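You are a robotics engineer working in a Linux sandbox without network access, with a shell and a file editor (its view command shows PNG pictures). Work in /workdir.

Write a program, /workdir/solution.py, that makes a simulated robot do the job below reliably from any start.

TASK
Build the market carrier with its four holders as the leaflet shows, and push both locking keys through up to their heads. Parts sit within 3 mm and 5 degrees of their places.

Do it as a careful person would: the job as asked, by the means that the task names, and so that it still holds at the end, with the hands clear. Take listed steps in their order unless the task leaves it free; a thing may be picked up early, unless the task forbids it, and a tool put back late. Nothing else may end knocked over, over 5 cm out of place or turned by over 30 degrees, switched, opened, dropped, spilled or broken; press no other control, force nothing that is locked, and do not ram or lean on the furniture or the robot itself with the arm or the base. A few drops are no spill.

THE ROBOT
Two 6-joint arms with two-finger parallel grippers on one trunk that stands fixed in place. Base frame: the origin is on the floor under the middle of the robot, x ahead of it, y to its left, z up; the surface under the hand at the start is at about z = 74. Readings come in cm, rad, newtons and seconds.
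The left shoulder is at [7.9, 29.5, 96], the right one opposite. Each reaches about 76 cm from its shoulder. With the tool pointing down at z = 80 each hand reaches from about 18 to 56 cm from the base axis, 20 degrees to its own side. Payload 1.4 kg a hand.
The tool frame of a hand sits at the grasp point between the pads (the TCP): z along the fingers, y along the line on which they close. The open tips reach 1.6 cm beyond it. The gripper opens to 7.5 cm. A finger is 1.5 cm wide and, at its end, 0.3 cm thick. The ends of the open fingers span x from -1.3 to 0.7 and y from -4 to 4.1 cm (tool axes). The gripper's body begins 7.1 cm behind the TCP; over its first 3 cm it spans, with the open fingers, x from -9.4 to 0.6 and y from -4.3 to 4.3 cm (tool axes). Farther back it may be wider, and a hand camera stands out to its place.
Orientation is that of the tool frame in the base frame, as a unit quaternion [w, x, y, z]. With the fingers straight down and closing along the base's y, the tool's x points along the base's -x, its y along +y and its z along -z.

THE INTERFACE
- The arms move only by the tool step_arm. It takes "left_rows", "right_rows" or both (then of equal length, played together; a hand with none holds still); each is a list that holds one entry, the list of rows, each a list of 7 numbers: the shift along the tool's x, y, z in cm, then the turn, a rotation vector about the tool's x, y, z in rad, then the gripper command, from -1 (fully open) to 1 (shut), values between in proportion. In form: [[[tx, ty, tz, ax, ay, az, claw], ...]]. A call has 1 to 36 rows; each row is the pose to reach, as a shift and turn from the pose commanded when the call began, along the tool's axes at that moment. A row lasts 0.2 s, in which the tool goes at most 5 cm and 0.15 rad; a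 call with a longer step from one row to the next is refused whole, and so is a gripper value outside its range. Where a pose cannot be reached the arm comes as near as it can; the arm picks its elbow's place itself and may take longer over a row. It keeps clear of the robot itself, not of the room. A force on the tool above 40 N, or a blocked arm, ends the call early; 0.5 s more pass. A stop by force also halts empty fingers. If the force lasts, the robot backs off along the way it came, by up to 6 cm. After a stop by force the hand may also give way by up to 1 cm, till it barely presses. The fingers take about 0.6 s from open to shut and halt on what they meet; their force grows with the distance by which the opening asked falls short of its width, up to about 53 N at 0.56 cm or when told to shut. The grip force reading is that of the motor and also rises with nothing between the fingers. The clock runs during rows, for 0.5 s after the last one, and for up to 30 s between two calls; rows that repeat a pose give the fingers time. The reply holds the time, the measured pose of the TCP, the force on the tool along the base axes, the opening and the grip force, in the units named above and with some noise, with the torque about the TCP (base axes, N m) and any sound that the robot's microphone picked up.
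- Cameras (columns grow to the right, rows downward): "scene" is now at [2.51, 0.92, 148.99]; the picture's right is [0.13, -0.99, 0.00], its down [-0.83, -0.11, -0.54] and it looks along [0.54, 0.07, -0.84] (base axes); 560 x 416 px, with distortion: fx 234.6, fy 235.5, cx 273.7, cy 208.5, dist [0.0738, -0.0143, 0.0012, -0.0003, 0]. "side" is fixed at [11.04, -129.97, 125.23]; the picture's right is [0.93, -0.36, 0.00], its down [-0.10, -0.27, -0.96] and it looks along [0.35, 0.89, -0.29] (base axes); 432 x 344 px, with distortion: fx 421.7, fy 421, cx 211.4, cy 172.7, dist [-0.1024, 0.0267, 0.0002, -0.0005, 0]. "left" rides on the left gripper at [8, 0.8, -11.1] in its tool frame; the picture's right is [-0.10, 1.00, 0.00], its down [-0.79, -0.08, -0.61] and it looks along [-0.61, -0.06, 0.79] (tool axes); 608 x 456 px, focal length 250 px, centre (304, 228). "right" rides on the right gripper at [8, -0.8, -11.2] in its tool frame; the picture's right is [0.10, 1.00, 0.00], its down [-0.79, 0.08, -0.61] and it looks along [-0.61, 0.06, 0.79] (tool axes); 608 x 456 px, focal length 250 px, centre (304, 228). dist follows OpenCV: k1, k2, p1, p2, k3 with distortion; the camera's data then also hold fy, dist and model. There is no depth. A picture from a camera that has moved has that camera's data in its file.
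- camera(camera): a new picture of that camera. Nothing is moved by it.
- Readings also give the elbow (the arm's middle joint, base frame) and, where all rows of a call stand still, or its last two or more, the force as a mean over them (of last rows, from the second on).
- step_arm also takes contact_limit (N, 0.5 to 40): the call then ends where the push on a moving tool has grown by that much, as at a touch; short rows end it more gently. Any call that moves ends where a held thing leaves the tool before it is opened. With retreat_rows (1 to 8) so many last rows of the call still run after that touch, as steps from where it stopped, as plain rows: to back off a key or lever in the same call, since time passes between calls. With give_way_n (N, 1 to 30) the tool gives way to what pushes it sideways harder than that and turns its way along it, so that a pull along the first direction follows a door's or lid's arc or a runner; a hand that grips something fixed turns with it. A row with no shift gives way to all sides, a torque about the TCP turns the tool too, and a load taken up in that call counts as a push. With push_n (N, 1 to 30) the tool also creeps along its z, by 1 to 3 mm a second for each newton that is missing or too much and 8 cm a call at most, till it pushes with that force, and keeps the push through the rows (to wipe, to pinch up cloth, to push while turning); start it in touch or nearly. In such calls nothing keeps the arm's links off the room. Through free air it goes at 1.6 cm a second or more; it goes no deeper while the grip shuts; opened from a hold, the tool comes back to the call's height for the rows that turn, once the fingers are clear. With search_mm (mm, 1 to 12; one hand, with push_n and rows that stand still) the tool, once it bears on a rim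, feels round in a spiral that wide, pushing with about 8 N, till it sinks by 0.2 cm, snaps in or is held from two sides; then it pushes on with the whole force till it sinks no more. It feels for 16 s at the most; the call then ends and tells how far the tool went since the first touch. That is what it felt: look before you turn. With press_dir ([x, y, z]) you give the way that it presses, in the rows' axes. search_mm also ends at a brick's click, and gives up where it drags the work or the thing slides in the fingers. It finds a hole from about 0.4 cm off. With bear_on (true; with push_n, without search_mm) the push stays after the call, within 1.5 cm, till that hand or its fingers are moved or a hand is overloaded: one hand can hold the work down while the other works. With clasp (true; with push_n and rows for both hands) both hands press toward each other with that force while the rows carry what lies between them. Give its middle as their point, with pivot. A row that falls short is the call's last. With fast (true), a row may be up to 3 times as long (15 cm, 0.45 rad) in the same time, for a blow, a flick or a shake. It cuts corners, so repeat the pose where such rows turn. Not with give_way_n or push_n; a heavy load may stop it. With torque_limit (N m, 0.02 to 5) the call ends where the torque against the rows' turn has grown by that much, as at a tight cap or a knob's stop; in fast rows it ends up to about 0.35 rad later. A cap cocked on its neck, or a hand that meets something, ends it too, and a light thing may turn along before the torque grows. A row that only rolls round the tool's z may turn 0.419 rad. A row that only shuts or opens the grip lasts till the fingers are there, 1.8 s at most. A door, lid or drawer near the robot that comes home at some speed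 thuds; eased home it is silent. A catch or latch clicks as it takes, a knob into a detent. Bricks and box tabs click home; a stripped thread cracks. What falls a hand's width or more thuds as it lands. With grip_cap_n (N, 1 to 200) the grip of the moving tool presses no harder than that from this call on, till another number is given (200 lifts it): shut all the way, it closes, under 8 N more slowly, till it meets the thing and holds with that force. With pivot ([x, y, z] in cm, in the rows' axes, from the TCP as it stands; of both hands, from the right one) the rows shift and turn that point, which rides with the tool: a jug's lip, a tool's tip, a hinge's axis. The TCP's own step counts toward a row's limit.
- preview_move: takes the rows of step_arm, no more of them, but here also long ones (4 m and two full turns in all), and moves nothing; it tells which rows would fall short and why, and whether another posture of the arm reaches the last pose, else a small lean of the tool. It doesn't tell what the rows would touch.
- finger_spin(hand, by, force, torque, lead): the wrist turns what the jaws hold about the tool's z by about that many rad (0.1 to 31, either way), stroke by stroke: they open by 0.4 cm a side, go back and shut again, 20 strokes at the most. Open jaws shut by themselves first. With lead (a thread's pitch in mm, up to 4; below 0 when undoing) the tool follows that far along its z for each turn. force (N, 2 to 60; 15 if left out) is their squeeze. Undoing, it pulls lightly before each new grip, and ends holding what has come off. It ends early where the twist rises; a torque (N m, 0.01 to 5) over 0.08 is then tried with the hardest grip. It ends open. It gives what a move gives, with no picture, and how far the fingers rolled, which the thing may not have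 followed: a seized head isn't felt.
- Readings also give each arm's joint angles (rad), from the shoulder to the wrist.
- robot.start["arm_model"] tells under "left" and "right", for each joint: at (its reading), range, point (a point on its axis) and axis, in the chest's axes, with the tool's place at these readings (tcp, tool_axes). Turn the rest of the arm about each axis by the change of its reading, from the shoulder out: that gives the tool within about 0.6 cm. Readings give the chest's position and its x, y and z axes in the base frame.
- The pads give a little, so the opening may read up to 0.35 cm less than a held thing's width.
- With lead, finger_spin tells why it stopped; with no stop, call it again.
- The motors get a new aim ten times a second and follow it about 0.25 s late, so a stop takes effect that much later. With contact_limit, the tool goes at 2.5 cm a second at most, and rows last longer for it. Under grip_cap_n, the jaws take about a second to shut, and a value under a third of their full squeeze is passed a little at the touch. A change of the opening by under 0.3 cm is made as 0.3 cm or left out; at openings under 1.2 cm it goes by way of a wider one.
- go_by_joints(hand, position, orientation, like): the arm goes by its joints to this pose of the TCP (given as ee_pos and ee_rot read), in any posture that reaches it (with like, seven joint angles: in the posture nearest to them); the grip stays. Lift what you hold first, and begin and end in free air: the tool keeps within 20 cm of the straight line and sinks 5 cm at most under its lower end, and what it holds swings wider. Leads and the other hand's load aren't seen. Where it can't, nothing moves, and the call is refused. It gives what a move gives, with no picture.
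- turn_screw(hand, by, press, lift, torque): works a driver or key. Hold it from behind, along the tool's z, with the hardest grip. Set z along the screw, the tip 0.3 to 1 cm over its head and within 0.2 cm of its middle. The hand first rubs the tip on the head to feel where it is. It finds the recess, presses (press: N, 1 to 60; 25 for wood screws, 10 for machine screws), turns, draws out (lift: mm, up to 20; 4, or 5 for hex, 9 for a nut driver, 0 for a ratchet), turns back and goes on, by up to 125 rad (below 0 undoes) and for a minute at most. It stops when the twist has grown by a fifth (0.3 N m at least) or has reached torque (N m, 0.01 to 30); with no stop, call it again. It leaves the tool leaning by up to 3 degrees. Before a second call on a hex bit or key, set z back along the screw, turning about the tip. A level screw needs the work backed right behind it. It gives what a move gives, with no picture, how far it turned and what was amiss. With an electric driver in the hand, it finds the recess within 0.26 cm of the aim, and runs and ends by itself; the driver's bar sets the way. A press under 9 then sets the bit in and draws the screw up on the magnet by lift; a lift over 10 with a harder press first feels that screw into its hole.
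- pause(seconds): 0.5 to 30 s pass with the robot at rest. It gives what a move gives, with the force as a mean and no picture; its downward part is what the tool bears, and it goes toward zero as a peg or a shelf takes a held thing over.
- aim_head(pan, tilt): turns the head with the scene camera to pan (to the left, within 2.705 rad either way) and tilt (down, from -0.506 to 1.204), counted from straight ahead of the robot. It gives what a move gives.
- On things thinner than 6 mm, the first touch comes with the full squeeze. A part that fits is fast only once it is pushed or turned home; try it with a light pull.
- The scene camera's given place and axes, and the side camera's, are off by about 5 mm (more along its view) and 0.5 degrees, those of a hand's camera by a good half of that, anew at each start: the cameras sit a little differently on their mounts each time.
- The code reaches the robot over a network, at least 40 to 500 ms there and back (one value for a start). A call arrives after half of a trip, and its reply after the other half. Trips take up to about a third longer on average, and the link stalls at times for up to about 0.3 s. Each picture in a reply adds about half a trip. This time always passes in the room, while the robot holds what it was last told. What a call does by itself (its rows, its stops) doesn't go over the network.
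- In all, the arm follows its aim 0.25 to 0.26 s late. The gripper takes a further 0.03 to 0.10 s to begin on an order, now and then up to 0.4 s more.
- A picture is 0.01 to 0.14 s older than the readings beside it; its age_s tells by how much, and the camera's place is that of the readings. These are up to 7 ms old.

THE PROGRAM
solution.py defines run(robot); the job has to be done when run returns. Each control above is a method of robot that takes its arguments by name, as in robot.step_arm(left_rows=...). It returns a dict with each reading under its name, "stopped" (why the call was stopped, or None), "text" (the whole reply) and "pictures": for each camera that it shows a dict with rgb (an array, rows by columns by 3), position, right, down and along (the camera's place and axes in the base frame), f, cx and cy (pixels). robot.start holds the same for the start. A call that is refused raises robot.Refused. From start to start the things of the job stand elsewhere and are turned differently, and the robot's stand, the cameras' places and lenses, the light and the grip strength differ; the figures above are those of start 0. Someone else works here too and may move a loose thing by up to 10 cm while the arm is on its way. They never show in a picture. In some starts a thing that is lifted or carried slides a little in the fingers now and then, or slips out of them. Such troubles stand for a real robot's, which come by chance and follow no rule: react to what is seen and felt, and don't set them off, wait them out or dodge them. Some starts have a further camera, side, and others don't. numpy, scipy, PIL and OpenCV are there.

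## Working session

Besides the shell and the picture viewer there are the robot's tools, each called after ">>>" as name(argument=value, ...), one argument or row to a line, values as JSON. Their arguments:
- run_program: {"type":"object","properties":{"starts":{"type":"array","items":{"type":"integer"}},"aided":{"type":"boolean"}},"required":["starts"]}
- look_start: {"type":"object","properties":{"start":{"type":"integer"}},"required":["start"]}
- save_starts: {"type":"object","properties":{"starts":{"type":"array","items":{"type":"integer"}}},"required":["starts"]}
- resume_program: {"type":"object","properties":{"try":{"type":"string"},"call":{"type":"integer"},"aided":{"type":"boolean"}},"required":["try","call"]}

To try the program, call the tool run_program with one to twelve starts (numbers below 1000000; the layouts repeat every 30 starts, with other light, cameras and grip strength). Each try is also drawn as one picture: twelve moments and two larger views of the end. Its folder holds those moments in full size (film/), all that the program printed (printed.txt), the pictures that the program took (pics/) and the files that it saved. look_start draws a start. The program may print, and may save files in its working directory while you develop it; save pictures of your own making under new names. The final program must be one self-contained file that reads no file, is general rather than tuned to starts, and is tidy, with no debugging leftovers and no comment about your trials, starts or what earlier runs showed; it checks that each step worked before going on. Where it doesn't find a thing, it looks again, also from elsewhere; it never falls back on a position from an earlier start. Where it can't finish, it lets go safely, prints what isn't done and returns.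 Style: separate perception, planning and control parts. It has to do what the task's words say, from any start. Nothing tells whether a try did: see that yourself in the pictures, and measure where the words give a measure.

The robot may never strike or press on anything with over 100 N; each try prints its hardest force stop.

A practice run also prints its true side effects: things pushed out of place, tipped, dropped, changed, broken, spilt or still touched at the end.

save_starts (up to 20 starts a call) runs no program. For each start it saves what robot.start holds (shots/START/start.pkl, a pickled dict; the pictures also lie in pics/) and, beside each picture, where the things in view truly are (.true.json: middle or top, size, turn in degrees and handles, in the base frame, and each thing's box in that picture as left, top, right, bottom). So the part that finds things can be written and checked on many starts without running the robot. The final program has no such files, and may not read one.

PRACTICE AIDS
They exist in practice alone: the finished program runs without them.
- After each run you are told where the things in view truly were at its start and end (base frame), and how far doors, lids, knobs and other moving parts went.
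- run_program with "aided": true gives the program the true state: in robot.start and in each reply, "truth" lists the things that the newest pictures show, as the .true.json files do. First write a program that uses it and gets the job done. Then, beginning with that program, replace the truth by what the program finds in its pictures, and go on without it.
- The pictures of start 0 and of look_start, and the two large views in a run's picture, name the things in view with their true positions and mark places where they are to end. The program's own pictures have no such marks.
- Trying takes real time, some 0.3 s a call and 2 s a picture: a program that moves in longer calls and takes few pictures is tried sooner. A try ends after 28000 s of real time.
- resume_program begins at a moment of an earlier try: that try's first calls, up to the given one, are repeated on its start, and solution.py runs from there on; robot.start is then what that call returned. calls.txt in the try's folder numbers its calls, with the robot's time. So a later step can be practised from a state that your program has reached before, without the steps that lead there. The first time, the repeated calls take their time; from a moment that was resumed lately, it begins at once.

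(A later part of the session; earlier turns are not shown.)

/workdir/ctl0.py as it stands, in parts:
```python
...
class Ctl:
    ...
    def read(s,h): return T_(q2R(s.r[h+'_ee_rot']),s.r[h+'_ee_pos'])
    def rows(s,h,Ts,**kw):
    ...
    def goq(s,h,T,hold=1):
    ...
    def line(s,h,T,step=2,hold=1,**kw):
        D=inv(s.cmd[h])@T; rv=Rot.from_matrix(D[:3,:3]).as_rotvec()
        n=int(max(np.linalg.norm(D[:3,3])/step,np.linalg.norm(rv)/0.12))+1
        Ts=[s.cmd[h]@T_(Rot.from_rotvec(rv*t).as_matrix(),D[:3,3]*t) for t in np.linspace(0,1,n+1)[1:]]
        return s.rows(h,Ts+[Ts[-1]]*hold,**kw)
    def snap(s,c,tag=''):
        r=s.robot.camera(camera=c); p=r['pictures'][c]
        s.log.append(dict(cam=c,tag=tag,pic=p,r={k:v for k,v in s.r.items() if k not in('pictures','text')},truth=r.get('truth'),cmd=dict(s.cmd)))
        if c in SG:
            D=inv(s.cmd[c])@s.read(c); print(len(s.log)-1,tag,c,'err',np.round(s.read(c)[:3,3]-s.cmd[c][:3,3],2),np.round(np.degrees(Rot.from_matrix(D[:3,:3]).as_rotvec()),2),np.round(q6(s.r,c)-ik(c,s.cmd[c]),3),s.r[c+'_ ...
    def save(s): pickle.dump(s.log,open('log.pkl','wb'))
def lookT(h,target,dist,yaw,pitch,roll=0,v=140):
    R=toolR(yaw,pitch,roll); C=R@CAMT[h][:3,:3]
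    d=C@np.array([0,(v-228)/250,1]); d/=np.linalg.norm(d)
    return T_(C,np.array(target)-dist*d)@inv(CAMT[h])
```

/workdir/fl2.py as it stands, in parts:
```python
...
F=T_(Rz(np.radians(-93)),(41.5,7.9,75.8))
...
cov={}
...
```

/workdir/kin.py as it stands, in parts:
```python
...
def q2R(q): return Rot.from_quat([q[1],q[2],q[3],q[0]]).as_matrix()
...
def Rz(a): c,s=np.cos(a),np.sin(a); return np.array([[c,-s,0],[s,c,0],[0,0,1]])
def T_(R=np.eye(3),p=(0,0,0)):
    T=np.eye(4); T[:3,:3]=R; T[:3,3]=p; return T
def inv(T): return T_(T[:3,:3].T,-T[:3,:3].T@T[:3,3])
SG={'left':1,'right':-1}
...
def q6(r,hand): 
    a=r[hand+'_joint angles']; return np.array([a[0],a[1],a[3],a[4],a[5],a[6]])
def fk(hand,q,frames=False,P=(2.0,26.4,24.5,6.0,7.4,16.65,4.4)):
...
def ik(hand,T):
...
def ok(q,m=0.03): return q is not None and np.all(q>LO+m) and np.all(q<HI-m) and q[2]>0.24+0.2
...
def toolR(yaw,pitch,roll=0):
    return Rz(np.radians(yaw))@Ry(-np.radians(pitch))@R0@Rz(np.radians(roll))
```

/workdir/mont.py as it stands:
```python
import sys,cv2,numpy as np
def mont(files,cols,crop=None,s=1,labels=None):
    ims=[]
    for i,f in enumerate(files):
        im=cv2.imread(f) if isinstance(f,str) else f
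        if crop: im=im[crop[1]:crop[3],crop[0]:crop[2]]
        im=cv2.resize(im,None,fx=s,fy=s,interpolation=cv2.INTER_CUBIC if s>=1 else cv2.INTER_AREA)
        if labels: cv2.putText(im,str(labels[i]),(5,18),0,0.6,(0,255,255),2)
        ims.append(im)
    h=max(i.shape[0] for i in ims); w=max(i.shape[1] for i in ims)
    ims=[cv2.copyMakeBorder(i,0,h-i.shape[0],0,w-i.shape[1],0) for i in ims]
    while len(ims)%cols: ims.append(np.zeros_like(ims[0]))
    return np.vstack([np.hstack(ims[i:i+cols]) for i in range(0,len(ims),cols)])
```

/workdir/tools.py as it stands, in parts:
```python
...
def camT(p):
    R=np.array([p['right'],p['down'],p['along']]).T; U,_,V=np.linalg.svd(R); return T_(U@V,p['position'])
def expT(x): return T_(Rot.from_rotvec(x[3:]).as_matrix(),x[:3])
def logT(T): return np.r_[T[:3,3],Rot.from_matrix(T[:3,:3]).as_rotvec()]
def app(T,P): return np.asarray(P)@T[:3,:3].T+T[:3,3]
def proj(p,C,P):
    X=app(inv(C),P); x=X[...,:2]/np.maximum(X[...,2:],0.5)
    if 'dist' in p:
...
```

```bash
cd /workdir; sed -i 's/^g=np.array.*/g=np.array([5.6,5.0,3.07,3.07,11.8,1.47,3.07,9.4,21.3,0.87])/' fl2.py; python3 fl2.py; cat > kfit.py <<'E'
from ed import *
L=pickle.load(open('runs/006_start2/log.pkl','rb')); cams,cov=pickle.load(open('cams6b.pkl','rb'))
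CAMT={'left':T_(np.array([[-0.097,-0.787,-0.609],[0.995,-0.077,-0.059],[0,-0.612,0.791]]),(8.09,0.62,-11.2)),
      'right':T_(np.array([[0.097,-0.787,-0.609],[0.995,0.077,0.059],[0,-0.612,0.791]]),(8.07,-0.71,-11.15))}
def grav(h,q):
    Fs=fk(h,q,True); s=SG[h]
    ax=[-s*Fs[0][:3,2],Fs[1][:3,1],Fs[2][:3,1],Fs[3][:3,1],-s*Fs[4][:3,0],-s*Fs[5][:3,2]]
    pt=[F[:3,3] for F in Fs]; pt[5]=pt[4]
    ms=[(1,1.47,app(Fs[1],(0,0,13))),(2,0.98,app(Fs[2],(-5,0,12))),(3,0.47,app(Fs[3],(-3,0,6))),(4,0.4,app(Fs[4],(0,0,3))),(5,0.5,app(Fs[5],(-4,0,-9)))]
    return np.array([sum(ax[j]@np.cross(c-pt[j],[0,0,-9.81*m])/100 for k,m,c in ms if k>=j) for j in range(6)])
data={}
for i in cams:
    l=L[i]; h=l['cam']; T=T_(q2R(l['r'][h+'_ee_rot']),l['r'][h+'_ee_pos']); q=q6(l['r'],h)
    X=np.mean([inv(T_(q2R(m['r'][h+'_ee_rot']),m['r'][h+'_ee_pos']))@camT(m['pic']) for m in L[:54] if m['cam']==h],0)
    U,_,V=np.linalg.svd(X[:3,:3]); X[:3,:3]=U@V
    q=ik(h,camT(l['pic'])@inv(X))
    data[i]=(h,q,grav(h,q),X,np.linalg.cholesky(np.linalg.inv(cov[i]*0.5**2+np.diag([.01,.01,.01,.0005,.0005,.0005])**2)).T,np.sign(ik(h,l['cmd'][h])-q))
def model(x,i,mode):
    h,q,t,X,W,sg=data[i]; y=x[6:][(h=='right')*36:][:36]
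    qq=q+y[:6]+('c' in mode)*y[12:18]*t+('b' in mode)*y[18:24]*np.tanh(t/.05)+('s' in mode)*y[24:30]*sg+('g' in mode)*y[30:36]*(q-[.6,.4,1.7,.8,1.57,0])
    return expT(x[:6]*[1,1,0,0,0,1])@fk(h,qq)@X@expT(y[6:12])
pri=np.r_[.1,.1,.1,.01,.01,.01,np.tile(np.r_[[.1]*6,[.3]*3,[.006]*3,[.02]*6,[.02]*6,[.02]*6,[.02]*6],2)]
pri[:2]=1
for mode in ['','c','cb','cs','cg','cbsg']:
    f=lambda x:np.concatenate([data[i][4]@logT(inv(cams[i])@model(x,i,mode)) for i in data]+[x/pri])
    o=least_squares(f,np.zeros(78),loss='soft_l1',x_scale=pri)
    r=np.array([logT(inv(cams[i]@inv(data[i][3]))@model(o.x,i,mode)@inv(data[i][3])) for i in data])
    print(mode,'cost %.0f'%o.cost,'tcp mad',np.median(np.abs(r[:,:3]),0),np.degrees(np.median(np.abs(r[:,3:]),0)),o.x[:6])
    if mode in('c','cbsg'):
        for k in(0,1):
            y=o.x[6+36*k:][:36]; print('  off',np.degrees(y[:6]),'cam',y[6:9],np.degrees(y[9:12]),'\n   c',np.degrees(y[12:18]),'b',np.degrees(y[18:24]),'\n   s',np.degrees(y[24:30]),'g',y[30:])
print(np.array([d[2] for d in data.values()])[::5])
E
python3 kfit.py
```

```text
[ 5.605  5.001  3.071  3.07  11.809  1.478  3.061  9.4   21.324  0.847] 0.13518833401612085
[ 5.607  5.001  3.071  3.069 11.81   1.479  3.058  9.399 21.339  0.845] 0.12896379344738307
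[ 5.608  5.001  3.071  3.069 11.811  1.478  3.057  9.398 21.344  0.845] 0.1290655614969296
[ 5.608  5.     3.071  3.069 11.811  1.478  3.057  9.398 21.346  0.845] 0.1289030195905312
[ 5.608  5.     3.071  3.069 11.811  1.478  3.057  9.398 21.346  0.845] 0.1286718565264664
[ 5.608  5.     3.071  3.069 11.811  1.478  3.057  9.398 21.346  0.845] 0.12861041594732114
 cost 1200 tcp mad [0.08  0.061 0.052] [0.211 0.261 0.148] [ 0.553  0.55  -0.    -0.    -0.    -0.025]
c cost 1044 tcp mad [0.066 0.064 0.044] [0.194 0.154 0.165] [ 0.496  0.69   0.    -0.     0.    -0.026]
  off [-0.538 -0.806  1.849  2.228  1.496  5.158] cam [ 0.064 -0.424 -0.087] [-0.016  0.1    0.03 ] 
   c [ 0.     0.025 -0.322  1.1   -0.221  1.931] b [-0.  0.  0.  0.  0. -0.] 
   s [ 0.  0. -0. -0.  0. -0.] g [-0.  0. -0. -0. -0.  0.]
  off [ 1.515 -0.558 -0.633 -0.306  2.046 -3.292] cam [ 0.05  -0.488  0.17 ] [0.327 0.125 0.062] 
   c [ 0.     0.065  0.068  1.115 -0.653  0.779] b [0. 0. 0. 0. 0. 0.] 
   s [0. 0. 0. 0. 0. 0.] g [0. 0. 0. 0. 0. 0.]
cb cost 1006 tcp mad [0.069 0.064 0.037] [0.204 0.182 0.122] [ 0.551  0.631  0.    -0.    -0.    -0.026]
cs cost 829 tcp mad [0.066 0.057 0.043] [0.141 0.171 0.091] [ 0.414  0.644 -0.     0.     0.    -0.023]
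cg cost 937 tcp mad [0.075 0.068 0.039] [0.159 0.173 0.149] [ 0.325  0.545 -0.     0.    -0.    -0.024]
cbsg cost 774 tcp mad [0.053 0.052 0.034] [0.136 0.146 0.115] [ 0.331  0.653  0.    -0.     0.    -0.023]
  off [-0.51   1.129 -0.032  1.572  1.559  4.964] cam [ 0.04  -0.192 -0.347] [0.067 0.106 0.043] 
   c [-0.    -0.156  0.009  0.703 -0.084 -0.001] b [-0.     0.3   -0.001  0.136  0.276 -0.041] 
   s [-0.154 -0.1    0.095 -0.151 -0.032 -0.   ] g [-0.006  0.017 -0.001  0.012  0.028 -0.001]
  off [ 1.316 -1.257  0.105 -0.559  2.027 -3.329] cam [ 0.037 -0.421  0.211] [0.275 0.094 0.045] 
   c [ 0.     0.169 -0.081  1.521 -2.545 -0.028] b [ 0.    -0.049  0.004 -0.054  0.133 -0.501] 
   s [-0.11  -0.03  -0.    -0.023 -0.05  -0.068] g [-0.004 -0.016 -0.003  0.004 -0.01   0.   ]
[[ 0.     9.991  4.886  0.26  -0.008  0.   ]
 [ 0.     6.086  5.007  0.628  0.045  0.006]
 [ 0.    10.314  4.644  0.015 -0.028 -0.001]
 [ 0.     9.057  4.699  0.233  0.02  -0.001]
 [ 0.     7.339  4.556  0.192 -0.011  0.001]
 [ 0.     2.624  4.998  0.678  0.001  0.003]
 [ 0.     7.376  5.138  0.937 -0.013  0.008]
 [ 0.    11.162  4.882  0.315 -0.014  0.   ]
 [ 0.     3.532  5.064  0.585  0.081  0.005]
 [ 0.     3.247  5.034  0.615 -0.031 -0.006]]
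```

```bash
cd /workdir; cat > main0.py <<'E'
def run(robot):
    c=Ctl(robot); h='left'; out=[]
    c.goq('right',T_(toolR(-10,10),(26,-36,104)))
    c.goq(h,T_(toolR(-35,20),(33,12,104)))
    T=T_(toolR(-30,20),(42,8,86)); c.goq(h,T,2); q0=ik(h,T)
    def rec(tag): out.append((tag,c.r['t'],ik(h,c.cmd[h])-q0,q6(c.r,h)-q0,c.r[h+'_ee_pos'],c.r[h+'_contact_force'],c.r[h+'_moment']))
    rec('arr')
    for k in range(3): c.r=robot.pause(seconds=2); rec('pause')
    d=0
    for st in [.006]*8+[-.006]*16+[.002]*30:
        d+=st; c.rows(h,[fk(h,q0+d*np.array([.5,1,-1,1,1,1]))]); rec('step')
    for k in range(2): c.r=robot.pause(seconds=3); rec('pause')
    rng=np.random.default_rng(0)
    A=np.array([.012,.03,.03,.025,.02,.02])
    for n,rep in [(8,1),(16,1),(8,2),(16,2)]:
      for k in range(3):
        qa=q0+rng.uniform(-1,1,6)*.03
        c.rows(h,[fk(h,qa+A*1.5*(-1)**i*(1-i/n)) for i in range(n+1) for _ in range(rep)]); rec('dither %d %d'%(n,rep))
    print(c.r['text'])
    pickle.dump(out,open('out.pkl','wb'))
E
cat kin.py ctl0.py main0.py > solution.py
```

```text
(no output)
```

>>> run_program(
  starts=[2],
)

```text
start 2: the program crashed; ended at 80 s after 63 calls; force stops 0; side effects: none; picture: runs/007_start2/film.png
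truly, at the start (base frame, cm): carrier floor middle [41.5, 7.9, 74.9], turned -93.0 degrees; long divider middle [37.8, -13.1, 77.4], turned 0.0 degrees; long divider middle [37.8, -17.3, 77.4], turned 0.0 degrees; long divider middle [37.8, -21.5, 77.4], turned 0.0 degrees; cross divider middle [37.8, -25.7, 77.0], turned 0.0 degrees; carrier upright middle [54.5, -29.1, 85.3], turned 101.0 degrees; locking key middle [19.0, 14.1, 74.9], turned -51.0 degrees; carrier upright middle [50.9, -40.3, 85.3], turned -132.0 degrees; locking key middle [19.3, 22.3, 74.9], turned 97.0 degrees; handle bar middle [25.6, 6.5, 74.8], turned -90.0 degrees; stall card middle [23.0, -19.4, 77.9], turned -90.0 degrees; seat block middle [69.3, 42.9, 75.6], turned -99.0 degrees; market holder middle [37.4, 44.7, 81.9], turned 11.0 degrees; seat block middle [26.5, 27.8, 75.6], turned -94.0 degrees; market holder middle [36.7, 29.1, 81.9], turned 0.0 degrees; seat block middle [25.5, 47.7, 75.6], turned 55.0 degrees
truly, at the end (base frame, cm): carrier floor middle [41.5, 7.9, 74.9], turned -93.0 degrees; long divider middle [37.8, -13.1, 77.4], turned 0.0 degrees; long divider middle [37.8, -17.3, 77.4], turned 0.0 degrees; long divider middle [37.8, -21.5, 77.4], turned 0.0 degrees; cross divider middle [37.8, -25.7, 77.0], turned 0.0 degrees; carrier upright middle [54.5, -29.1, 85.3], turned 101.0 degrees; locking key middle [19.0, 14.1, 74.9], turned -51.0 degrees; carrier upright middle [50.9, -40.3, 85.3], turned -132.0 degrees; locking key middle [19.3, 22.3, 74.9], turned 97.0 degrees; handle bar middle [25.6, 6.5, 74.8], turned -90.0 degrees; stall card middle [23.0, -19.4, 77.9], turned -90.0 degrees; market holder middle [37.4, 44.7, 81.9], turned 11.0 degrees; seat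 block middle [26.5, 27.8, 75.6], turned -94.0 degrees; market holder middle [36.7, 29.1, 81.9], turned 0.0 degrees; seat block middle [25.5, 47.7, 75.6], turned 55.0 degrees; market holder middle [48.4, 29.4, 81.9], turned -4.0 degrees
Traceback (most recent call last):
  File "solution.py", line 101, in run
    c.rows(h,[fk(h,qa+A*1.5*(-1)**i*(1-i/n)) for i in range(n+1) for _ in range(rep)]); rec('dither %d %d'%(n,rep))
    ~~~~~~^^^^^^^^^^^^^^^^^^^^^^^^^^^^^^^^^^^^^^^^^^^^^^^^^^^^^^^^^^^^^^^^^^^^^^^^^^^^
  File "solution.py", line 56, in rows
    s.r=s.robot.step_arm(**{h+'_rows':[rows]},**kw)
        ~~~~~~~~~~~~~~~~^^^^^^^^^^^^^^^^^^^^^^^^^^^
Refused: row 2 steps farther than a row can; nothing moved
```

```bash
cd /workdir; sed -i 's/qa+A\*1.5\*(-1)\*\*i\*(1-i\/n)/qa+A*np.array([1,1,-1,1,1,1])*1.3*(-1)**i*(1-i\/n)/' main0.py; cat kin.py ctl0.py main0.py > solution.py
```

```text
(no output)
```

>>> run_program(
  starts=[2],
  aided=true,
)

```text
start 2: the program crashed; ended at 83 s after 64 calls; force stops 0; side effects: none; picture: runs/008_start2/film.png
truly, at the start (base frame, cm): carrier floor middle [41.5, 7.9, 74.9], turned -93.0 degrees; long divider middle [37.8, -13.1, 77.4], turned 0.0 degrees; long divider middle [37.8, -17.3, 77.4], turned 0.0 degrees; long divider middle [37.8, -21.5, 77.4], turned 0.0 degrees; cross divider middle [37.8, -25.7, 77.0], turned 0.0 degrees; carrier upright middle [54.5, -29.1, 85.3], turned 101.0 degrees; locking key middle [19.0, 14.1, 74.9], turned -51.0 degrees; carrier upright middle [50.9, -40.3, 85.3], turned -132.0 degrees; locking key middle [19.3, 22.3, 74.9], turned 97.0 degrees; handle bar middle [25.6, 6.5, 74.8], turned -90.0 degrees; stall card middle [23.0, -19.4, 77.9], turned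 -90.0 degrees; seat block middle [69.3, 42.9, 75.6], turned -99.0 degrees; market holder middle [37.4, 44.7, 81.9], turned 11.0 degrees; seat block middle [26.5, 27.8, 75.6], turned -94.0 degrees; market holder middle [36.7, 29.1, 81.9], turned 0.0 degrees; seat block middle [25.5, 47.7, 75.6], turned 55.0 degrees
truly, at the end (base frame, cm): carrier floor middle [41.5, 7.9, 74.9], turned -93.0 degrees; long divider middle [37.8, -13.1, 77.4], turned 0.0 degrees; long divider middle [37.8, -17.3, 77.4], turned 0.0 degrees; long divider middle [37.8, -21.5, 77.4], turned 0.0 degrees; cross divider middle [37.8, -25.7, 77.0], turned 0.0 degrees; carrier upright middle [54.5, -29.1, 85.3], turned 101.0 degrees; locking key middle [19.0, 14.1, 74.9], turned -51.0 degrees; carrier upright middle [50.9, -40.3, 85.3], turned -132.0 degrees; locking key middle [19.3, 22.3, 74.9], turned 97.0 degrees; handle bar middle [25.6, 6.5, 74.8], turned -90.0 degrees; stall card middle [23.0, -19.4, 77.9], turned -90.0 degrees; market holder middle [37.4, 44.7, 81.9], turned 11.0 degrees; seat block middle [26.5, 27.8, 75.6], turned -94.0 degrees; market holder middle [36.7, 29.1, 81.9], turned 0.0 degrees; seat block middle [25.5, 47.7, 75.6], turned 55.0 degrees; market holder middle [48.4, 29.4, 81.9], turned -4.0 degrees
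Traceback (most recent call last):
  File "solution.py", line 101, in run
    c.rows(h,[fk(h,qa+A*np.array([1,1,-1,1,1,1])*1.3*(-1)**i*(1-i/n)) for i in range(n+1) for _ in range(rep)]); rec('dither %d %d'%(n,rep))
    ~~~~~~^^^^^^^^^^^^^^^^^^^^^^^^^^^^^^^^^^^^^^^^^^^^^^^^^^^^^^^^^^^^^^^^^^^^^^^^^^^^^^^^^^^^^^^^^^^^^^^^^^^^^
  File "solution.py", line 56, in rows
    s.r=s.robot.step_arm(**{h+'_rows':[rows]},**kw)
        ~~~~~~~~~~~~~~~~^^^^^^^^^^^^^^^^^^^^^^^^^^^
Refused: row 1 steps farther than a row can; nothing moved
```

```bash
cd /workdir; sed -i 's/c.rows(h,\[fk(h,qa+A/c.rows(h,[fk(h,qa)]+[fk(h,qa+A/; s/rng.uniform(-1,1,6)\*.03/rng.uniform(-1,1,6)*.015/' main0.py; cat kin.py ctl0.py main0.py > solution.py
```

```text
(no output)
```

>>> run_program(
  starts=[2],
  aided=true,
)

```text
start 2: the program ran to its end; ended at 139 s after 74 calls; force stops 0; side effects: none; picture: runs/009_start2/film.png
truly, at the start (base frame, cm): carrier floor middle [41.5, 7.9, 74.9], turned -93.0 degrees; long divider middle [37.8, -13.1, 77.4], turned 0.0 degrees; long divider middle [37.8, -17.3, 77.4], turned 0.0 degrees; long divider middle [37.8, -21.5, 77.4], turned 0.0 degrees; cross divider middle [37.8, -25.7, 77.0], turned 0.0 degrees; carrier upright middle [54.5, -29.1, 85.3], turned 101.0 degrees; locking key middle [19.0, 14.1, 74.9], turned -51.0 degrees; carrier upright middle [50.9, -40.3, 85.3], turned -132.0 degrees; locking key middle [19.3, 22.3, 74.9], turned 97.0 degrees; handle bar middle [25.6, 6.5, 74.8], turned -90.0 degrees; stall card middle [23.0, -19.4, 77.9], turned -90.0 degrees; seat block middle [69.3, 42.9, 75.6], turned -99.0 degrees; market holder middle [37.4, 44.7, 81.9], turned 11.0 degrees; seat block middle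 [26.5, 27.8, 75.6], turned -94.0 degrees; market holder middle [36.7, 29.1, 81.9], turned 0.0 degrees; seat block middle [25.5, 47.7, 75.6], turned 55.0 degrees
truly, at the end (base frame, cm): carrier floor middle [41.5, 7.9, 74.9], turned -93.0 degrees; long divider middle [37.8, -13.1, 77.4], turned 0.0 degrees; long divider middle [37.8, -17.3, 77.4], turned 0.0 degrees; long divider middle [37.8, -21.5, 77.4], turned 0.0 degrees; cross divider middle [37.8, -25.7, 77.0], turned 0.0 degrees; carrier upright middle [54.5, -29.1, 85.3], turned 101.0 degrees; locking key middle [19.0, 14.1, 74.9], turned -51.0 degrees; carrier upright middle [50.9, -40.3, 85.3], turned -132.0 degrees; locking key middle [19.3, 22.3, 74.9], turned 97.0 degrees; handle bar middle [25.6, 6.5, 74.8], turned -90.0 degrees; stall card middle [23.0, -19.4, 77.9], turned -90.0 degrees; market holder middle [37.4, 44.7, 81.9], turned 11.0 degrees; seat block middle [26.5, 27.8, 75.6], turned -94.0 degrees; market holder middle [36.7, 29.1, 81.9], turned 0.0 degrees; seat block middle [25.5, 47.7, 75.6], turned 55.0 degrees; market holder middle [48.4, 29.4, 81.9], turned -4.0 degrees
t: 138.4
left_ee_pos: [42.41, 8.08, 85.43]
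left_ee_rot: [0.167, 0.244, 0.954, -0.042]
left_contact_force: [1.5, -0.6, -0.3]
left_moment: [0.02, 0.0, 0.03]
left_finger_gap: 7.51
left_grip_force: 0.0
left_joint angles: [0.543, 0.518, 0.0, 1.674, 0.604, 1.585, 0.038]
left_elbow: [18.89, 22.19, 118.89]
right_ee_pos: [26.33, -36.21, 104.11]
right_ee_rot: [0.091, 0.09, 0.992, -0.012]
right_contact_force: [2.4, -1.3, 3.0]
right_moment: [-0.04, -0.04, -0.08]
right_finger_gap: 7.51
right_grip_force: 0.1
right_joint angles: [-0.284, -0.195, 0.0, 1.74, 1.415, 1.559, -0.103]
right_elbow: [3.0, -29.1, 121.9]
left joints allow a turn about the tool's z of: [2.094, -2.094]
chest position: [-0.0, -0.0, 96.0]
chest axes: [[1.0, 0.0, 0.0], [0.0, 1.0, 0.0], [0.0, 0.0, 1.0]]
head pan, tilt: [0.077, 1.089]
```

```bash
cd /workdir; cat > plot.py <<'E'
import cv2,numpy as np
def plot(series,w=480,h=300,title=''):
    im=np.full((h,w,3),255,np.uint8); X=np.concatenate([s[0] for s in series]); Y=np.concatenate([s[1] for s in series])
    x0,x1,y0,y1=X.min(),X.max()+1e-9,Y.min(),Y.max()+1e-9
    cols=[(200,0,0),(0,0,220),(0,150,0),(150,0,150),(0,140,200),(0,0,0)]
    f=lambda x,y:(int(45+(x-x0)/(x1-x0)*(w-55)),int(h-20-(y-y0)/(y1-y0)*(h-35)))
    for t in np.linspace(0,1,5):
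        y=y0+t*(y1-y0); cv2.line(im,f(x0,y),f(x1,y),(220,220,220)); cv2.putText(im,'%.3g'%y,(0,f(x0,y)[1]),0,.35,(0,0,0))
        x=x0+t*(x1-x0); cv2.line(im,f(x,y0),f(x,y1),(220,220,220)); cv2.putText(im,'%.3g'%x,(f(x,y0)[0]-15,h-5),0,.35,(0,0,0))
    for k,(xs,ys) in enumerate(series):
        P=[f(a,b) for a,b in zip(xs,ys)]
        cv2.polylines(im,[np.int32(P)],False,cols[k%6],1)
        for p in P: cv2.circle(im,p,2,cols[k%6],-1)
    cv2.putText(im,title,(60,12),0,.45,(0,0,0)); return im
E
python3 -c "
from tools import *; from plot import plot
O=pickle.load(open('runs/009_start2/out.pkl','rb'))
S=[o for o in O if o[0][0]!='d']; c=np.array([o[2] for o in S])*1000; q=np.array([o[3] for o in S])*1000; n=np.arange(len(S))
cv2.imwrite('v/a.png',mont([plot([(n,c[:,j]),(n,q[:,j])],title='J%d'%(j+1)) for j in range(6)],3))
for o in O:
    if o[0][0]!='s': print(o[0],o[1],np.round((o[3]-o[2])*1000),o[4],o[5])
"
```

```text
arr 8.1 [ -2.  -7. -17.  15. -11. -12.] [42.19, 7.77, 86.72] [0.9, -1.1, 1.8]
pause 11.0 [ -2.  -7. -17.  15. -11. -12.] [42.21, 7.76, 86.72] [0.8, -0.3, 2.6]
pause 13.8 [ -2.  -7. -17.  15. -11. -12.] [42.21, 7.76, 86.72] [1.7, -1.8, 2.2]
pause 16.6 [ -2.  -7. -17.  15. -11. -12.] [42.21, 7.76, 86.72] [1.1, -1.1, 0.9]
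pause 75.8 [ -6. -19.  14. -13.  -7.  -6.] [42.03, 8.01, 86.19] [-5.5, 4.5, -0.9]
pause 79.6 [ -6. -19.  14. -13.  -7.  -6.] [42.03, 8.01, 86.19] [-5.0, 2.7, -0.7]
dither 8 1 82.5 [ 1.  2. -5.  8.  1.  3.] [42.65, 7.44, 86.78] [-2.7, 1.3, 0.4]
dither 8 1 85.3 [  2.   5. -11.   5.   3.   5.] [41.83, 8.1, 85.8] [1.7, -0.8, 0.7]
dither 8 1 88.0 [ 2. 20. -9. 10.  6.  2.] [41.85, 7.8, 85.82] [2.6, -0.7, -0.8]
dither 16 1 92.4 [ 7.  9. -7.  6.  3.  2.] [42.7, 7.72, 86.37] [0.9, -0.9, 0.2]
dither 16 1 96.8 [ 0. 10. -4.  3.  3.  4.] [41.21, 8.4, 85.38] [-0.1, -0.7, -1.3]
dither 16 1 101.2 [-0. 10. -4.  4.  5.  4.] [42.05, 7.8, 86.16] [0.4, -0.6, -0.6]
dither 8 2 105.9 [ 4.  2. -1. -1.  3.  4.] [41.59, 8.21, 85.16] [-0.8, 0.3, -0.9]
dither 8 2 110.5 [ 3.  7. -7.  4. -0.  3.] [41.74, 7.71, 86.16] [-1.0, 0.1, -0.6]
dither 8 2 115.0 [ 2.  4. -3.  2.  2.  3.] [42.16, 8.71, 85.22] [-0.8, 0.2, -1.4]
dither 16 2 122.8 [ 3.  4. -1.  4.  1.  1.] [41.87, 8.11, 86.28] [1.4, -1.4, 0.2]
dither 16 2 130.6 [ 1.  8. -8.  6.  0.  3.] [42.34, 7.68, 86.59] [-2.6, 2.0, -1.7]
dither 16 2 138.4 [ 3.  8. -6.  4.  1.  1.] [42.41, 8.08, 85.43] [1.5, -0.6, -0.3]
```

View /workdir/v/a.png

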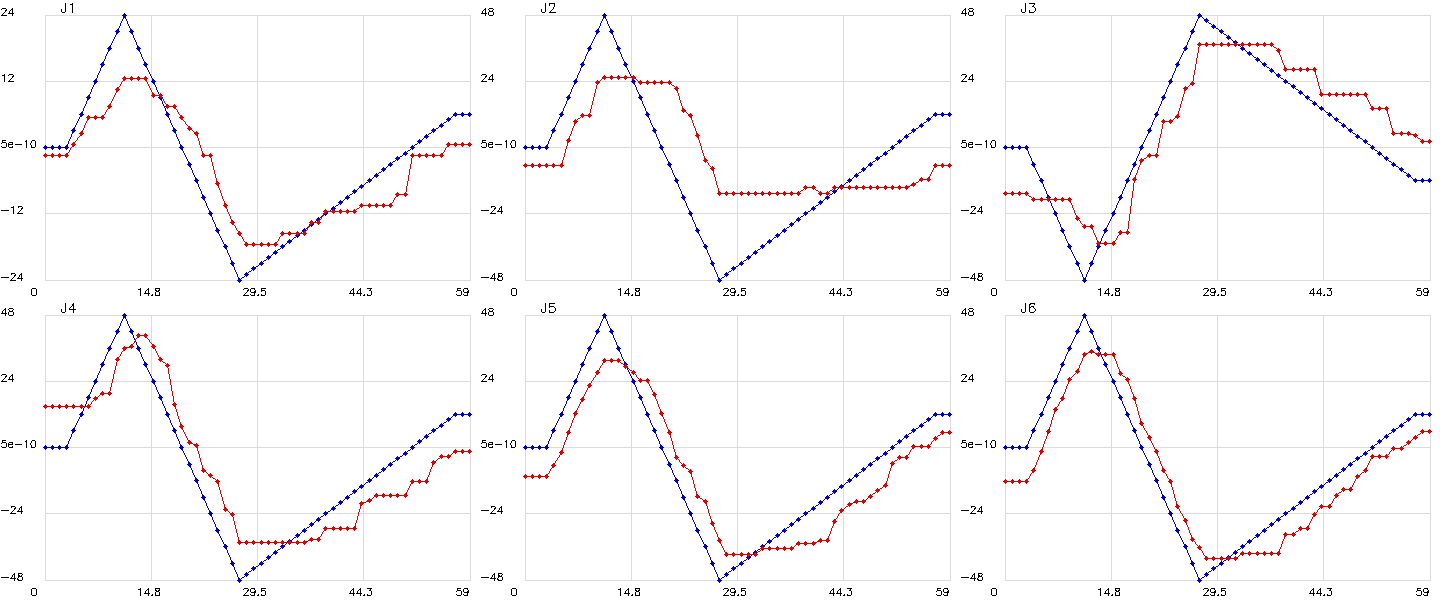

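```bash
cd /workdir; cat > kfit2.py <<'E'
exec(open('kfit.py').read().split('def model')[0])
F=T_(Rz(np.radians(-93)),(41.5,7.9,75.8))
N=49
def model(x,i,mode):
    h,q,t,X,W,sg=data[i]; y=x[3:][(h=='right')*N:][:N]
    qq=q+y[:6]+('c' in mode)*y[12:18]*t+('b' in mode)*y[18:24]*np.tanh(t/.05)+('s' in mode)*y[24:30]*sg+('g' in mode)*y[30:36]*(q-[.6,.4,1.7,.8,1.57,0])
    B=T_(p=(6,30*SG[h],90)); 
    return F@expT(np.r_[x[:2],0,0,0,x[2]])@inv(F)@B@expT(y[36:42]*('B' in mode))@inv(B)@fk(h,qq,P=np.array([2.0,26.4,24.5,6.0,7.4,16.65,4.4])+('L' in mode)*y[42:49])@X@expT(y[6:12])
pri=np.r_[.03,.03,.005,np.tile(np.r_[[.1]*6,[.3]*3,[.006]*3,[.02]*6,[.02]*6,[.02]*6,[.02]*6,[1]*3,[.02]*3,[.5]*7],2)]
for mode in ['cs','csB','csL','csBL']:
    f=lambda x:np.concatenate([data[i][4]@logT(inv(cams[i])@model(x,i,mode)) for i in data]+[x/pri])
    o=least_squares(f,np.zeros(len(pri)),loss='soft_l1',x_scale=pri)
    r=np.array([logT(inv(cams[i]@inv(data[i][3]))@model(o.x,i,mode)@inv(data[i][3])) for i in data])
    print(mode,'cost %.0f'%o.cost,'tcp mad',np.median(np.abs(r[:,:3]),0),np.degrees(np.median(np.abs(r[:,3:]),0)),o.x[:3])
    for k in(0,1):
        y=o.x[3+N*k:][:N]; print('  off',np.degrees(y[:6]),'cam',y[6:9],np.degrees(y[9:12]),'\n   c',np.degrees(y[12:18]),'s',np.degrees(y[24:30]),'\n   B',y[36:39],np.degrees(y[39:42]),'L',y[42:])
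    if mode=='cs': pickle.dump((o.x,{d[0]:d[3] for d in data.values()}),open('cal2.pkl','wb'))
E
python3 kfit2.py
```

```text
cs cost 856 tcp mad [0.066 0.056 0.042] [0.135 0.147 0.094] [ 0.196  0.566 -0.022]
  off [-0.383 -0.359 -0.     2.489  1.546  5.034] cam [ 0.058 -0.385 -0.1  ] [0.031 0.104 0.036] 
   c [ 0.     0.039 -0.072  0.605  1.134  0.221] s [-0.177 -0.128  0.065 -0.144 -0.048 -0.058] 
   B [-0.  0.  0.] [ 0. -0. -0.] L [ 0.  0. -0. -0. -0.  0.  0.]
  off [ 1.276 -0.707 -0.603 -0.34   1.996 -3.295] cam [ 0.033 -0.435  0.241] [0.34  0.109 0.057] 
   c [-0.     0.055  0.107  1.127 -0.737 -0.578] s [-0.116  0.058 -0.033  0.013 -0.08  -0.053] 
   B [0. 0. 0.] [0. 0. 0.] L [0. 0. 0. 0. 0. 0. 0.]
csB cost 534 tcp mad [0.032 0.035 0.023] [0.071 0.046 0.041] [-0.001  0.001 -0.001]
  off [ 0.221 -0.487 -0.352  2.296  0.948  4.562] cam [-0.001 -0.296 -0.185] [-0.006  0.159  0.095] 
   c [-0.     0.053  0.163  0.485  2.665  0.285] s [-0.162 -0.048  0.007 -0.128 -0.039 -0.044] 
   B [ 1.149  0.142 -0.189] [ 0.161 -0.885 -0.009] L [ 0.  0. -0. -0. -0.  0.  0.]
  off [ 0.303 -0.747 -0.104  0.087  1.87  -2.952] cam [-0.002 -0.302  0.108] [0.342 0.111 0.074] 
   c [ 0.     0.093  0.065  0.775 -0.292  0.07 ] s [-0.093 -0.09  -0.024 -0.025 -0.133 -0.032] 
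   B [ 0.087  0.623 -0.495] [ 0.115 -0.962  0.012] L [0. 0. 0. 0. 0. 0. 0.]
csL cost 835 tcp mad [0.06  0.053 0.039] [0.142 0.155 0.105] [ 0.005  0.618 -0.019]
  off [-0.115 -0.534  0.179  2.37   1.558  5.121] cam [ 0.093 -0.1   -0.032] [0.02  0.098 0.021] 
   c [-0.     0.049 -0.065  0.617  0.737  0.43 ] s [-0.18  -0.124  0.052 -0.152 -0.053 -0.05 ] 
   B [ 0. -0. -0.] [-0.  0.  0.] L [ 0.034 -0.033  0.071  0.053 -0.019  0.093  0.268]
  off [ 1.16  -0.938 -0.698 -0.232  1.986 -3.247] cam [ 0.017 -0.075  0.019] [0.332 0.104 0.06 ] 
   c [-0.     0.084  0.103  1.131 -1.437 -0.808] s [-0.106 -0.048  0.004 -0.023 -0.085 -0.05 ] 
   B [-0. -0. -0.] [-0. -0.  0.] L [-0.202 -0.094  0.029  0.015  0.258  0.176  0.135]
csBL cost 516 tcp mad [0.033 0.04  0.023] [0.07  0.055 0.051] [-0.001  0.001 -0.001]
  off [ 0.227 -0.447 -0.409  2.218  0.942  4.559] cam [ 0.018 -0.082 -0.037] [-0.001  0.166  0.095] 
   c [0.    0.05  0.179 0.428 2.823 0.146] s [-0.158 -0.054  0.006 -0.131 -0.033 -0.046] 
   B [ 1.18   0.128 -0.196] [ 0.202 -0.834 -0.009] L [-0.113  0.035  0.017  0.049 -0.041  0.055  0.26 ]
  off [ 0.28  -0.781  0.2   -0.131  1.862 -2.966] cam [-0.038 -0.056  0.001] [0.35  0.133 0.103] 
   c [-0.     0.088  0.032  0.845 -0.351  0.1  ] s [-0.064 -0.095 -0.001 -0.029 -0.116 -0.041] 
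   B [ 0.217  0.743 -0.278] [ 0.055 -0.919  0.011] L [-0.068 -0.128 -0.121 -0.035  0.228  0.097  0.113]
```

```bash
cd /workdir; sed -i "s/if mode=='cs': pickle/if mode=='csB': pickle/; s/for mode in \['cs','csB','csL','csBL'\]/for mode in ['csB']/" kfit2.py; python3 kfit2.py >/dev/null; python3 - <<'E'
import pickle,numpy as np
x,X=pickle.load(open('cal2.pkl','rb'))
src=open('kfit.py').read(); g=src[src.index('def grav'):src.index('data={}')]
open('cal0.py','w').write('''
def expT(x): return T_(Rot.from_rotvec(x[3:]).as_matrix(),x[:3])
def logT(T): return np.r_[T[:3,3],Rot.from_matrix(T[:3,:3]).as_rotvec()]
def app(T,P): return np.asarray(P)@T[:3,:3].T+T[:3,3]
'''+g+'CAL='+repr({'left':np.round(x[3:52],5).tolist(),'right':np.round(x[52:],5).tolist()})+'\nCAMX='+repr({h:np.round(X[h],5).tolist() for h in X})+'''
def trueT(h,q,sg=0):
    y=np.array(CAL[h]); B=T_(p=(6,30*SG[h],90))
    return B@expT(y[36:42])@inv(B)@fk(h,q+y[:6]+y[12:18]*grav(h,q)+y[24:30]*sg)
def trueC(h,q,sg=0): return trueT(h,q,sg)@np.array(CAMX[h])@expT(np.array(CAL[h])[6:12])
def readT(h,T):
    G=T
    for k in range(5):
        q=ik(h,G)
        if q is None: return G
        G=T@inv(trueT(h,q))@fk(h,q)
    return G
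''')
E
cat >> ctl0.py <<'E'
def settle(c,h,T,n=4,tol=0.15,show=False):
    G=readT(h,T); qg=ik(h,G)
    for k in range(n):
        e=logT(inv(G)@c.read(h))
        if show: print('  settle',np.round(c.read(h)[:3,3]-G[:3,3],2),np.round(np.degrees(e[3:]),2))
        if np.linalg.norm(e[:3])<tol: break
        q=ik(h,c.read(h)); c.rows(h,[fk(h,ik(h,c.cmd[h])+(qg-q)*0.9)]*2)
def grip(c,h,v,**kw):
    c.claw[h]=v; c.rows(h,[c.cmd[h]]*3,**kw); print('grip',c.r[h+'_finger_gap'],c.r[h+'_grip_force'])
def notes(c): return {k:v for k,v in c.r.items() if isinstance(v,str) and k!='text'}
def show(c,h,tag,poses):
    o='left' if h=='right' else 'right'
    for y,p,r,P in poses:
        if c.goq(h,T_(toolR(y,p,r),P),2): c.snap(o,tag); c.snap(h,tag)
E
cat > main0.py <<'E'
def pick(c,h,P,R,gap,up=7):
    c.claw[h]=gap/3.75*-1+1
    T=T_(R,P); A=T_(p=(0,0,up))@T
    c.goq(h,readT(h,T_(p=(0,0,up+12))@T)); c.goq(h,readT(h,A)); settle(c,h,A,2); c.snap(h,'pre')
    c.line(h,readT(h,T_(p=(0,0,2.5))@T),1); settle(c,h,T_(p=(0,0,2.5))@T,3,show=True); c.line(h,T_(p=(0,0,-2.5))@c.cmd[h],0.7); settle(c,h,T,3,show=True); c.snap(h,'at')
    grip(c,h,1); c.snap(h,'held'); c.line(h,readT(h,T_(p=(0,0,up+12))@T),2); c.snap(h,'lift'); print(notes(c))
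def run(robot):
    c=Ctl(robot)
    c.goq('right',T_(toolR(-10,10),(26,-36,104)))
    pick(c,'left',(26.5,27.8,76.8),toolR(-4,0),7.5)
    # right camera looks left and a little upward
    c.goq('right',T_(toolR(58,62),(34,-1,100)),2)
    show(c,'left','block',[(-25,20,r,(29,9,99)) for r in (0,60,-60)]+[(-50,60,r,(30,9,101)) for r in (0,90,-90)])
    c.goq('right',T_(toolR(-10,10),(26,-36,104)))
    c.save()
E
cat kin.py cal0.py ctl0.py main0.py > solution.py; python3 - <<'E'
exec(open('solution.py').read())
np.set_printoptions(suppress=True,precision=2)
for y,p,P in [(58,62,(34,-1,100)),(70,45,(30,-4,100)),(80,40,(29,-5,98))]:
    T=T_(toolR(y,p),P); C=T@CAMT['right']; X=app(inv(C),(29,9,98)); print(ik('right',T),C[:3,3],X[:2]/X[2]*250+[304,228],X[2])
for a in [(-25,20,r,(29,9,99)) for r in (0,60,-60)]+[(-50,60,r,(30,9,101)) for r in (0,90,-90)]: print(ik('left',T_(toolR(*a[:3]),a[3])))
E
```

```text
[ 0.71 -0.18  2.26  0.    1.3  -0.15] [ 27.38 -12.94  98.11] [422.01 194.52] 19.74572517990589
[ 0.7  -0.17  2.04  0.55  1.21 -0.38] [ 26.02 -17.01 102.18] [348.1  223.09] 26.10597255907577
[ 0.69 -0.11  2.02  0.67  1.14 -0.58] [ 27.38 -18.27 101.35] [316.04 252.28] 27.36176135272944
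[0.76 0.   1.78 1.03 1.68 0.3 ]
[ 0.9  -0.01  1.82  1.02  1.73 -0.61]
[ 0.64 -0.12  1.92  0.99  1.64  1.24]
[ 0.62 -0.54  2.42  0.23  1.36 -0.13]
[ 0.84 -0.66  2.62  0.13  1.55 -1.59]
[ 0.38 -0.53  2.56  0.13  1.14  1.31]
```

```bash
cd /workdir; sed -i "s/c.goq('right',T_(toolR(58,62),(34,-1,100)),2)/c.goq('right',lookT('right',(29,9,98),19,62,72,0,130),2)/" main0.py; cat kin.py cal0.py ctl0.py main0.py > solution.py; python3 - <<'E'
exec(open('solution.py').read())
np.set_printoptions(suppress=True,precision=2)
for y,p in [(62,72),(55,72),(50,60),(70,60)]:
    T=lookT('right',(29,9,98),19,y,p,0,130); print(T[:3,3],ik('right',T),(T@CAMT['right'])[:3,3])
E
```

```text
[ 26.07   3.9  102.81] [ 1.01 -0.33  2.4  -0.19  1.5  -0.02] [20.54 -8.   98.58]
[ 25.47   4.29 102.81] [ 1.11 -0.32  2.4  -0.19  1.71  0.05] [18.53 -6.84 98.58]
[ 25.79   5.48 103.92] [ 1.14 -0.18  2.08  0.22  1.8   0.14] [ 17.53  -5.46 102.51]
[ 27.19   4.6  103.92] [ 0.94 -0.18  2.08  0.22  1.33 -0.15] [ 23.17  -8.51 102.51]
```

```bash
cd /workdir; cat >> ctl0.py <<'E'
SPH=np.array([(0,0,0,1.8),(-1,0,-3,2.8),(-2,0,-7,5),(-7,0,-7,5),(-4.4,0,-13,3.5),(-4.4,0,-18,5),(8.5,0,-12,2),(4,0,-12,1),(-4.4,0,-24,6)])
def gapHH(A,B,extra=0):
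    a=app(A,SPH[:,:3]); b=app(B,SPH[:,:3]); return (np.linalg.norm(a[:,None]-b[None],axis=2)-SPH[:,3][:,None]-SPH[:,3]).min()
def inspect_poses(h,pt,dirs,dist,seed=0,body=()):
    """pairs (holder pose, looker pose): the looker sees tool point pt from tool direction d"""
    rng=np.random.default_rng(seed); o='left' if h=='right' else 'right'; s=SG[h]; out=[]
    for d in dirs:
        d=np.array(d,float); d/=np.linalg.norm(d); best=None
        for k in range(6000):
            A=T_(toolR(-s*rng.uniform(20,100),rng.uniform(10,85),rng.uniform(-110,110)),(rng.uniform(28,40),rng.uniform(-8,8),rng.uniform(100,112)))
            qa=ik(h,A)
            if not ok(qa,.1): continue
            P=app(A,pt); cpos=P+dist*A[:3,:3]@d
            v=rng.uniform(70,150); w=np.array([rng.uniform(-.4,.4),(v-228)/250,1]); w/=np.linalg.norm(w)
            R=Rot.align_vectors([-(A[:3,:3]@d)],[w])[0].as_matrix()@Rot.from_rotvec(w*rng.uniform(-np.pi,np.pi)).as_matrix()
            B=T_(R,cpos)@inv(CAMT[o]); qb=ik(o,B)
            if not ok(qb,.1) or app(B,SPH[:,:3])[:,2].min()<94: continue
            g=gapHH(A,B)
            if len(body): g=min(g,(np.linalg.norm(app(A,body)[:,None]-app(B,SPH[:,:3]),axis=2)-SPH[:,3]).min()-1)
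            if best is None or g>best[0]: best=(g,A,B)
        if best and best[0]>2.5: out.append(best[1:])
        else: print('no view',d,best and best[0])
    return out
def inspect(c,h,pairs,tag):
    o='left' if h=='right' else 'right'; c.claw[o]=1
    for A,B in pairs:
        c.goq(o,T_(toolR(-SG[o]*20,40),(28,22*SG[o],108)),0); c.goq(h,readT(h,A),1); c.goq(o,readT(o,B),2); c.snap(o,tag)
        if notes(c): print(notes(c))
    c.goq(o,T_(toolR(-SG[o]*20,40),(28,22*SG[o],108)),0)
E
cat > main0.py <<'E'
def pick(c,h,P,R,gap,up=7,top=100):
    c.claw[h]=gap/3.75*-1+1
    T=T_(R,P); A=T_(p=(0,0,up))@T; H=T_(p=(0,0,top-P[2]))@T
    c.goq(h,readT(h,H)); c.line(h,readT(h,A)); settle(c,h,A,2); c.snap(h,'pre')
    c.line(h,readT(h,T_(p=(0,0,3))@T),1); settle(c,h,T_(p=(0,0,3))@T,3,show=True); c.line(h,T_(p=(0,0,-3))@c.cmd[h],0.7); settle(c,h,T,3,show=True); c.snap(h,'at')
    grip(c,h,1); c.snap(h,'held'); c.line(h,readT(h,H),2); c.snap(h,'lift'); print(notes(c))
PAIRS=inspect_poses('left',(0,0,2),[(1,0,.1),(-1,0,.2),(0,1,.15),(0,-1,.15),(1,1,1),(-1,1,1),(0,0,1)],14)
def run(robot):
    c=Ctl(robot)
    c.goq('right',T_(toolR(-10,10),(26,-36,104)))
    pick(c,'left',(26.5,27.8,76.8),toolR(-4,0),7.5,top=96)
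    c.goq('left',T_(toolR(-30,30),(28,14,104)))
    inspect(c,'left',PAIRS,'block')
    c.save()
E
cat kin.py cal0.py ctl0.py main0.py > solution.py; time python3 - <<'E'
exec(open('solution.py').read())
print(len(PAIRS))
E
```

```text
7
real	0m7.046s
user	0m6.988s
sys	0m0.064s
```

>>> run_program(
  starts=[2],
  aided=true,
)

```text
start 2: the program crashed; ended at 12 s after 8 calls; force stops 1, the hardest at 44 N; side effects: cr holder1 is still touched; picture: runs/010_start2/film.png
truly, at the start (base frame, cm): carrier floor middle [41.5, 7.9, 74.9], turned -93.0 degrees; long divider middle [37.8, -13.1, 77.4], turned 0.0 degrees; long divider middle [37.8, -17.3, 77.4], turned 0.0 degrees; long divider middle [37.8, -21.5, 77.4], turned 0.0 degrees; cross divider middle [37.8, -25.7, 77.0], turned 0.0 degrees; carrier upright middle [54.5, -29.1, 85.3], turned 101.0 degrees; locking key middle [19.0, 14.1, 74.9], turned -51.0 degrees; carrier upright middle [50.9, -40.3, 85.3], turned -132.0 degrees; locking key middle [19.3, 22.3, 74.9], turned 97.0 degrees; handle bar middle [25.6, 6.5, 74.8], turned -90.0 degrees; stall card middle [23.0, -19.4, 77.9], turned -90.0 degrees; seat block middle [69.3, 42.9, 75.6], turned -99.0 degrees; market holder middle [37.4, 44.7, 81.9], turned 11.0 degrees; seat block middle [26.5, 27.8, 75.6], turned -94.0 degrees; market holder middle [36.7, 29.1, 81.9], turned 0.0 degrees; seat block middle [25.5, 47.7, 75.6], turned 55.0 degrees
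truly, at the end (base frame, cm): carrier floor middle [41.5, 7.9, 74.9], turned -93.0 degrees; long divider middle [37.8, -13.1, 77.4], turned 0.0 degrees; long divider middle [37.8, -17.3, 77.4], turned 0.0 degrees; long divider middle [37.8, -21.5, 77.4], turned 0.0 degrees; cross divider middle [37.8, -25.7, 77.0], turned 0.0 degrees; carrier upright middle [54.5, -29.1, 85.3], turned 101.0 degrees; locking key middle [19.0, 14.1, 74.9], turned -51.0 degrees; carrier upright middle [50.9, -40.3, 85.3], turned -132.0 degrees; locking key middle [19.3, 22.3, 74.9], turned 97.0 degrees; handle bar middle [25.6, 6.5, 74.8], turned -90.0 degrees; stall card middle [23.0, -19.4, 77.9], turned -90.0 degrees; seat block middle [69.3, 42.9, 75.6], turned -99.0 degrees; market holder middle [37.4, 44.7, 81.9], turned 11.0 degrees; seat block middle [26.5, 27.8, 75.6], turned -94.0 degrees; market holder middle [36.8, 30.0, 82.2], turned 0.0 degrees; seat block middle [25.5, 47.7, 75.6], turned 55.0 degrees
0 pre left err [0.29 4.27 3.34] [-14.16   1.14  -5.35] [-0.023 -0.094 -0.066  0.168  0.248  0.07 ] [-10.4, 6.4, 35.8]
STOP stopped in row 4 (left hand): the force on the tool passed its limit at 44 N (the readings are from after the stop); the commanded pose is now the measured one
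  settle [0.32 2.47 5.16] [-8.61 -0.7  -2.94]
Traceback (most recent call last):
  File "solution.py", line 160, in run
    pick(c,'left',(26.5,27.8,76.8),toolR(-4,0),7.5,top=96)
    ~~~~^^^^^^^^^^^^^^^^^^^^^^^^^^^^^^^^^^^^^^^^^^^^^^^^^^
  File "solution.py", line 154, in pick
    c.line(h,readT(h,T_(p=(0,0,3))@T),1); settle(c,h,T_(p=(0,0,3))@T,3,show=True); c.line(h,T_(p=(0,0,-3))@c.cmd[h],0.7); settle(c,h,T,3,show=True); c.snap(h,'at')
                                          ~~~~~~^^^^^^^^^^^^^^^^^^^^^^^^^^^^^^^^^
  File "solution.py", line 113, in settle
    q=ik(h,c.read(h)); c.rows(h,[fk(h,ik(h,c.cmd[h])+(qg-q)*0.9)]*2)
                       ~~~~~~^^^^^^^^^^^^^^^^^^^^^^^^^^^^^^^^^^^^^^^
  File "solution.py", line 79, in rows
    s.r=s.robot.step_arm(**{h+'_rows':[rows]},**kw)
        ~~~~~~~~~~~~~~~~^^^^^^^^^^^^^^^^^^^^^^^^^^^
Refused: row 1 steps farther than a row can; nothing moved
```

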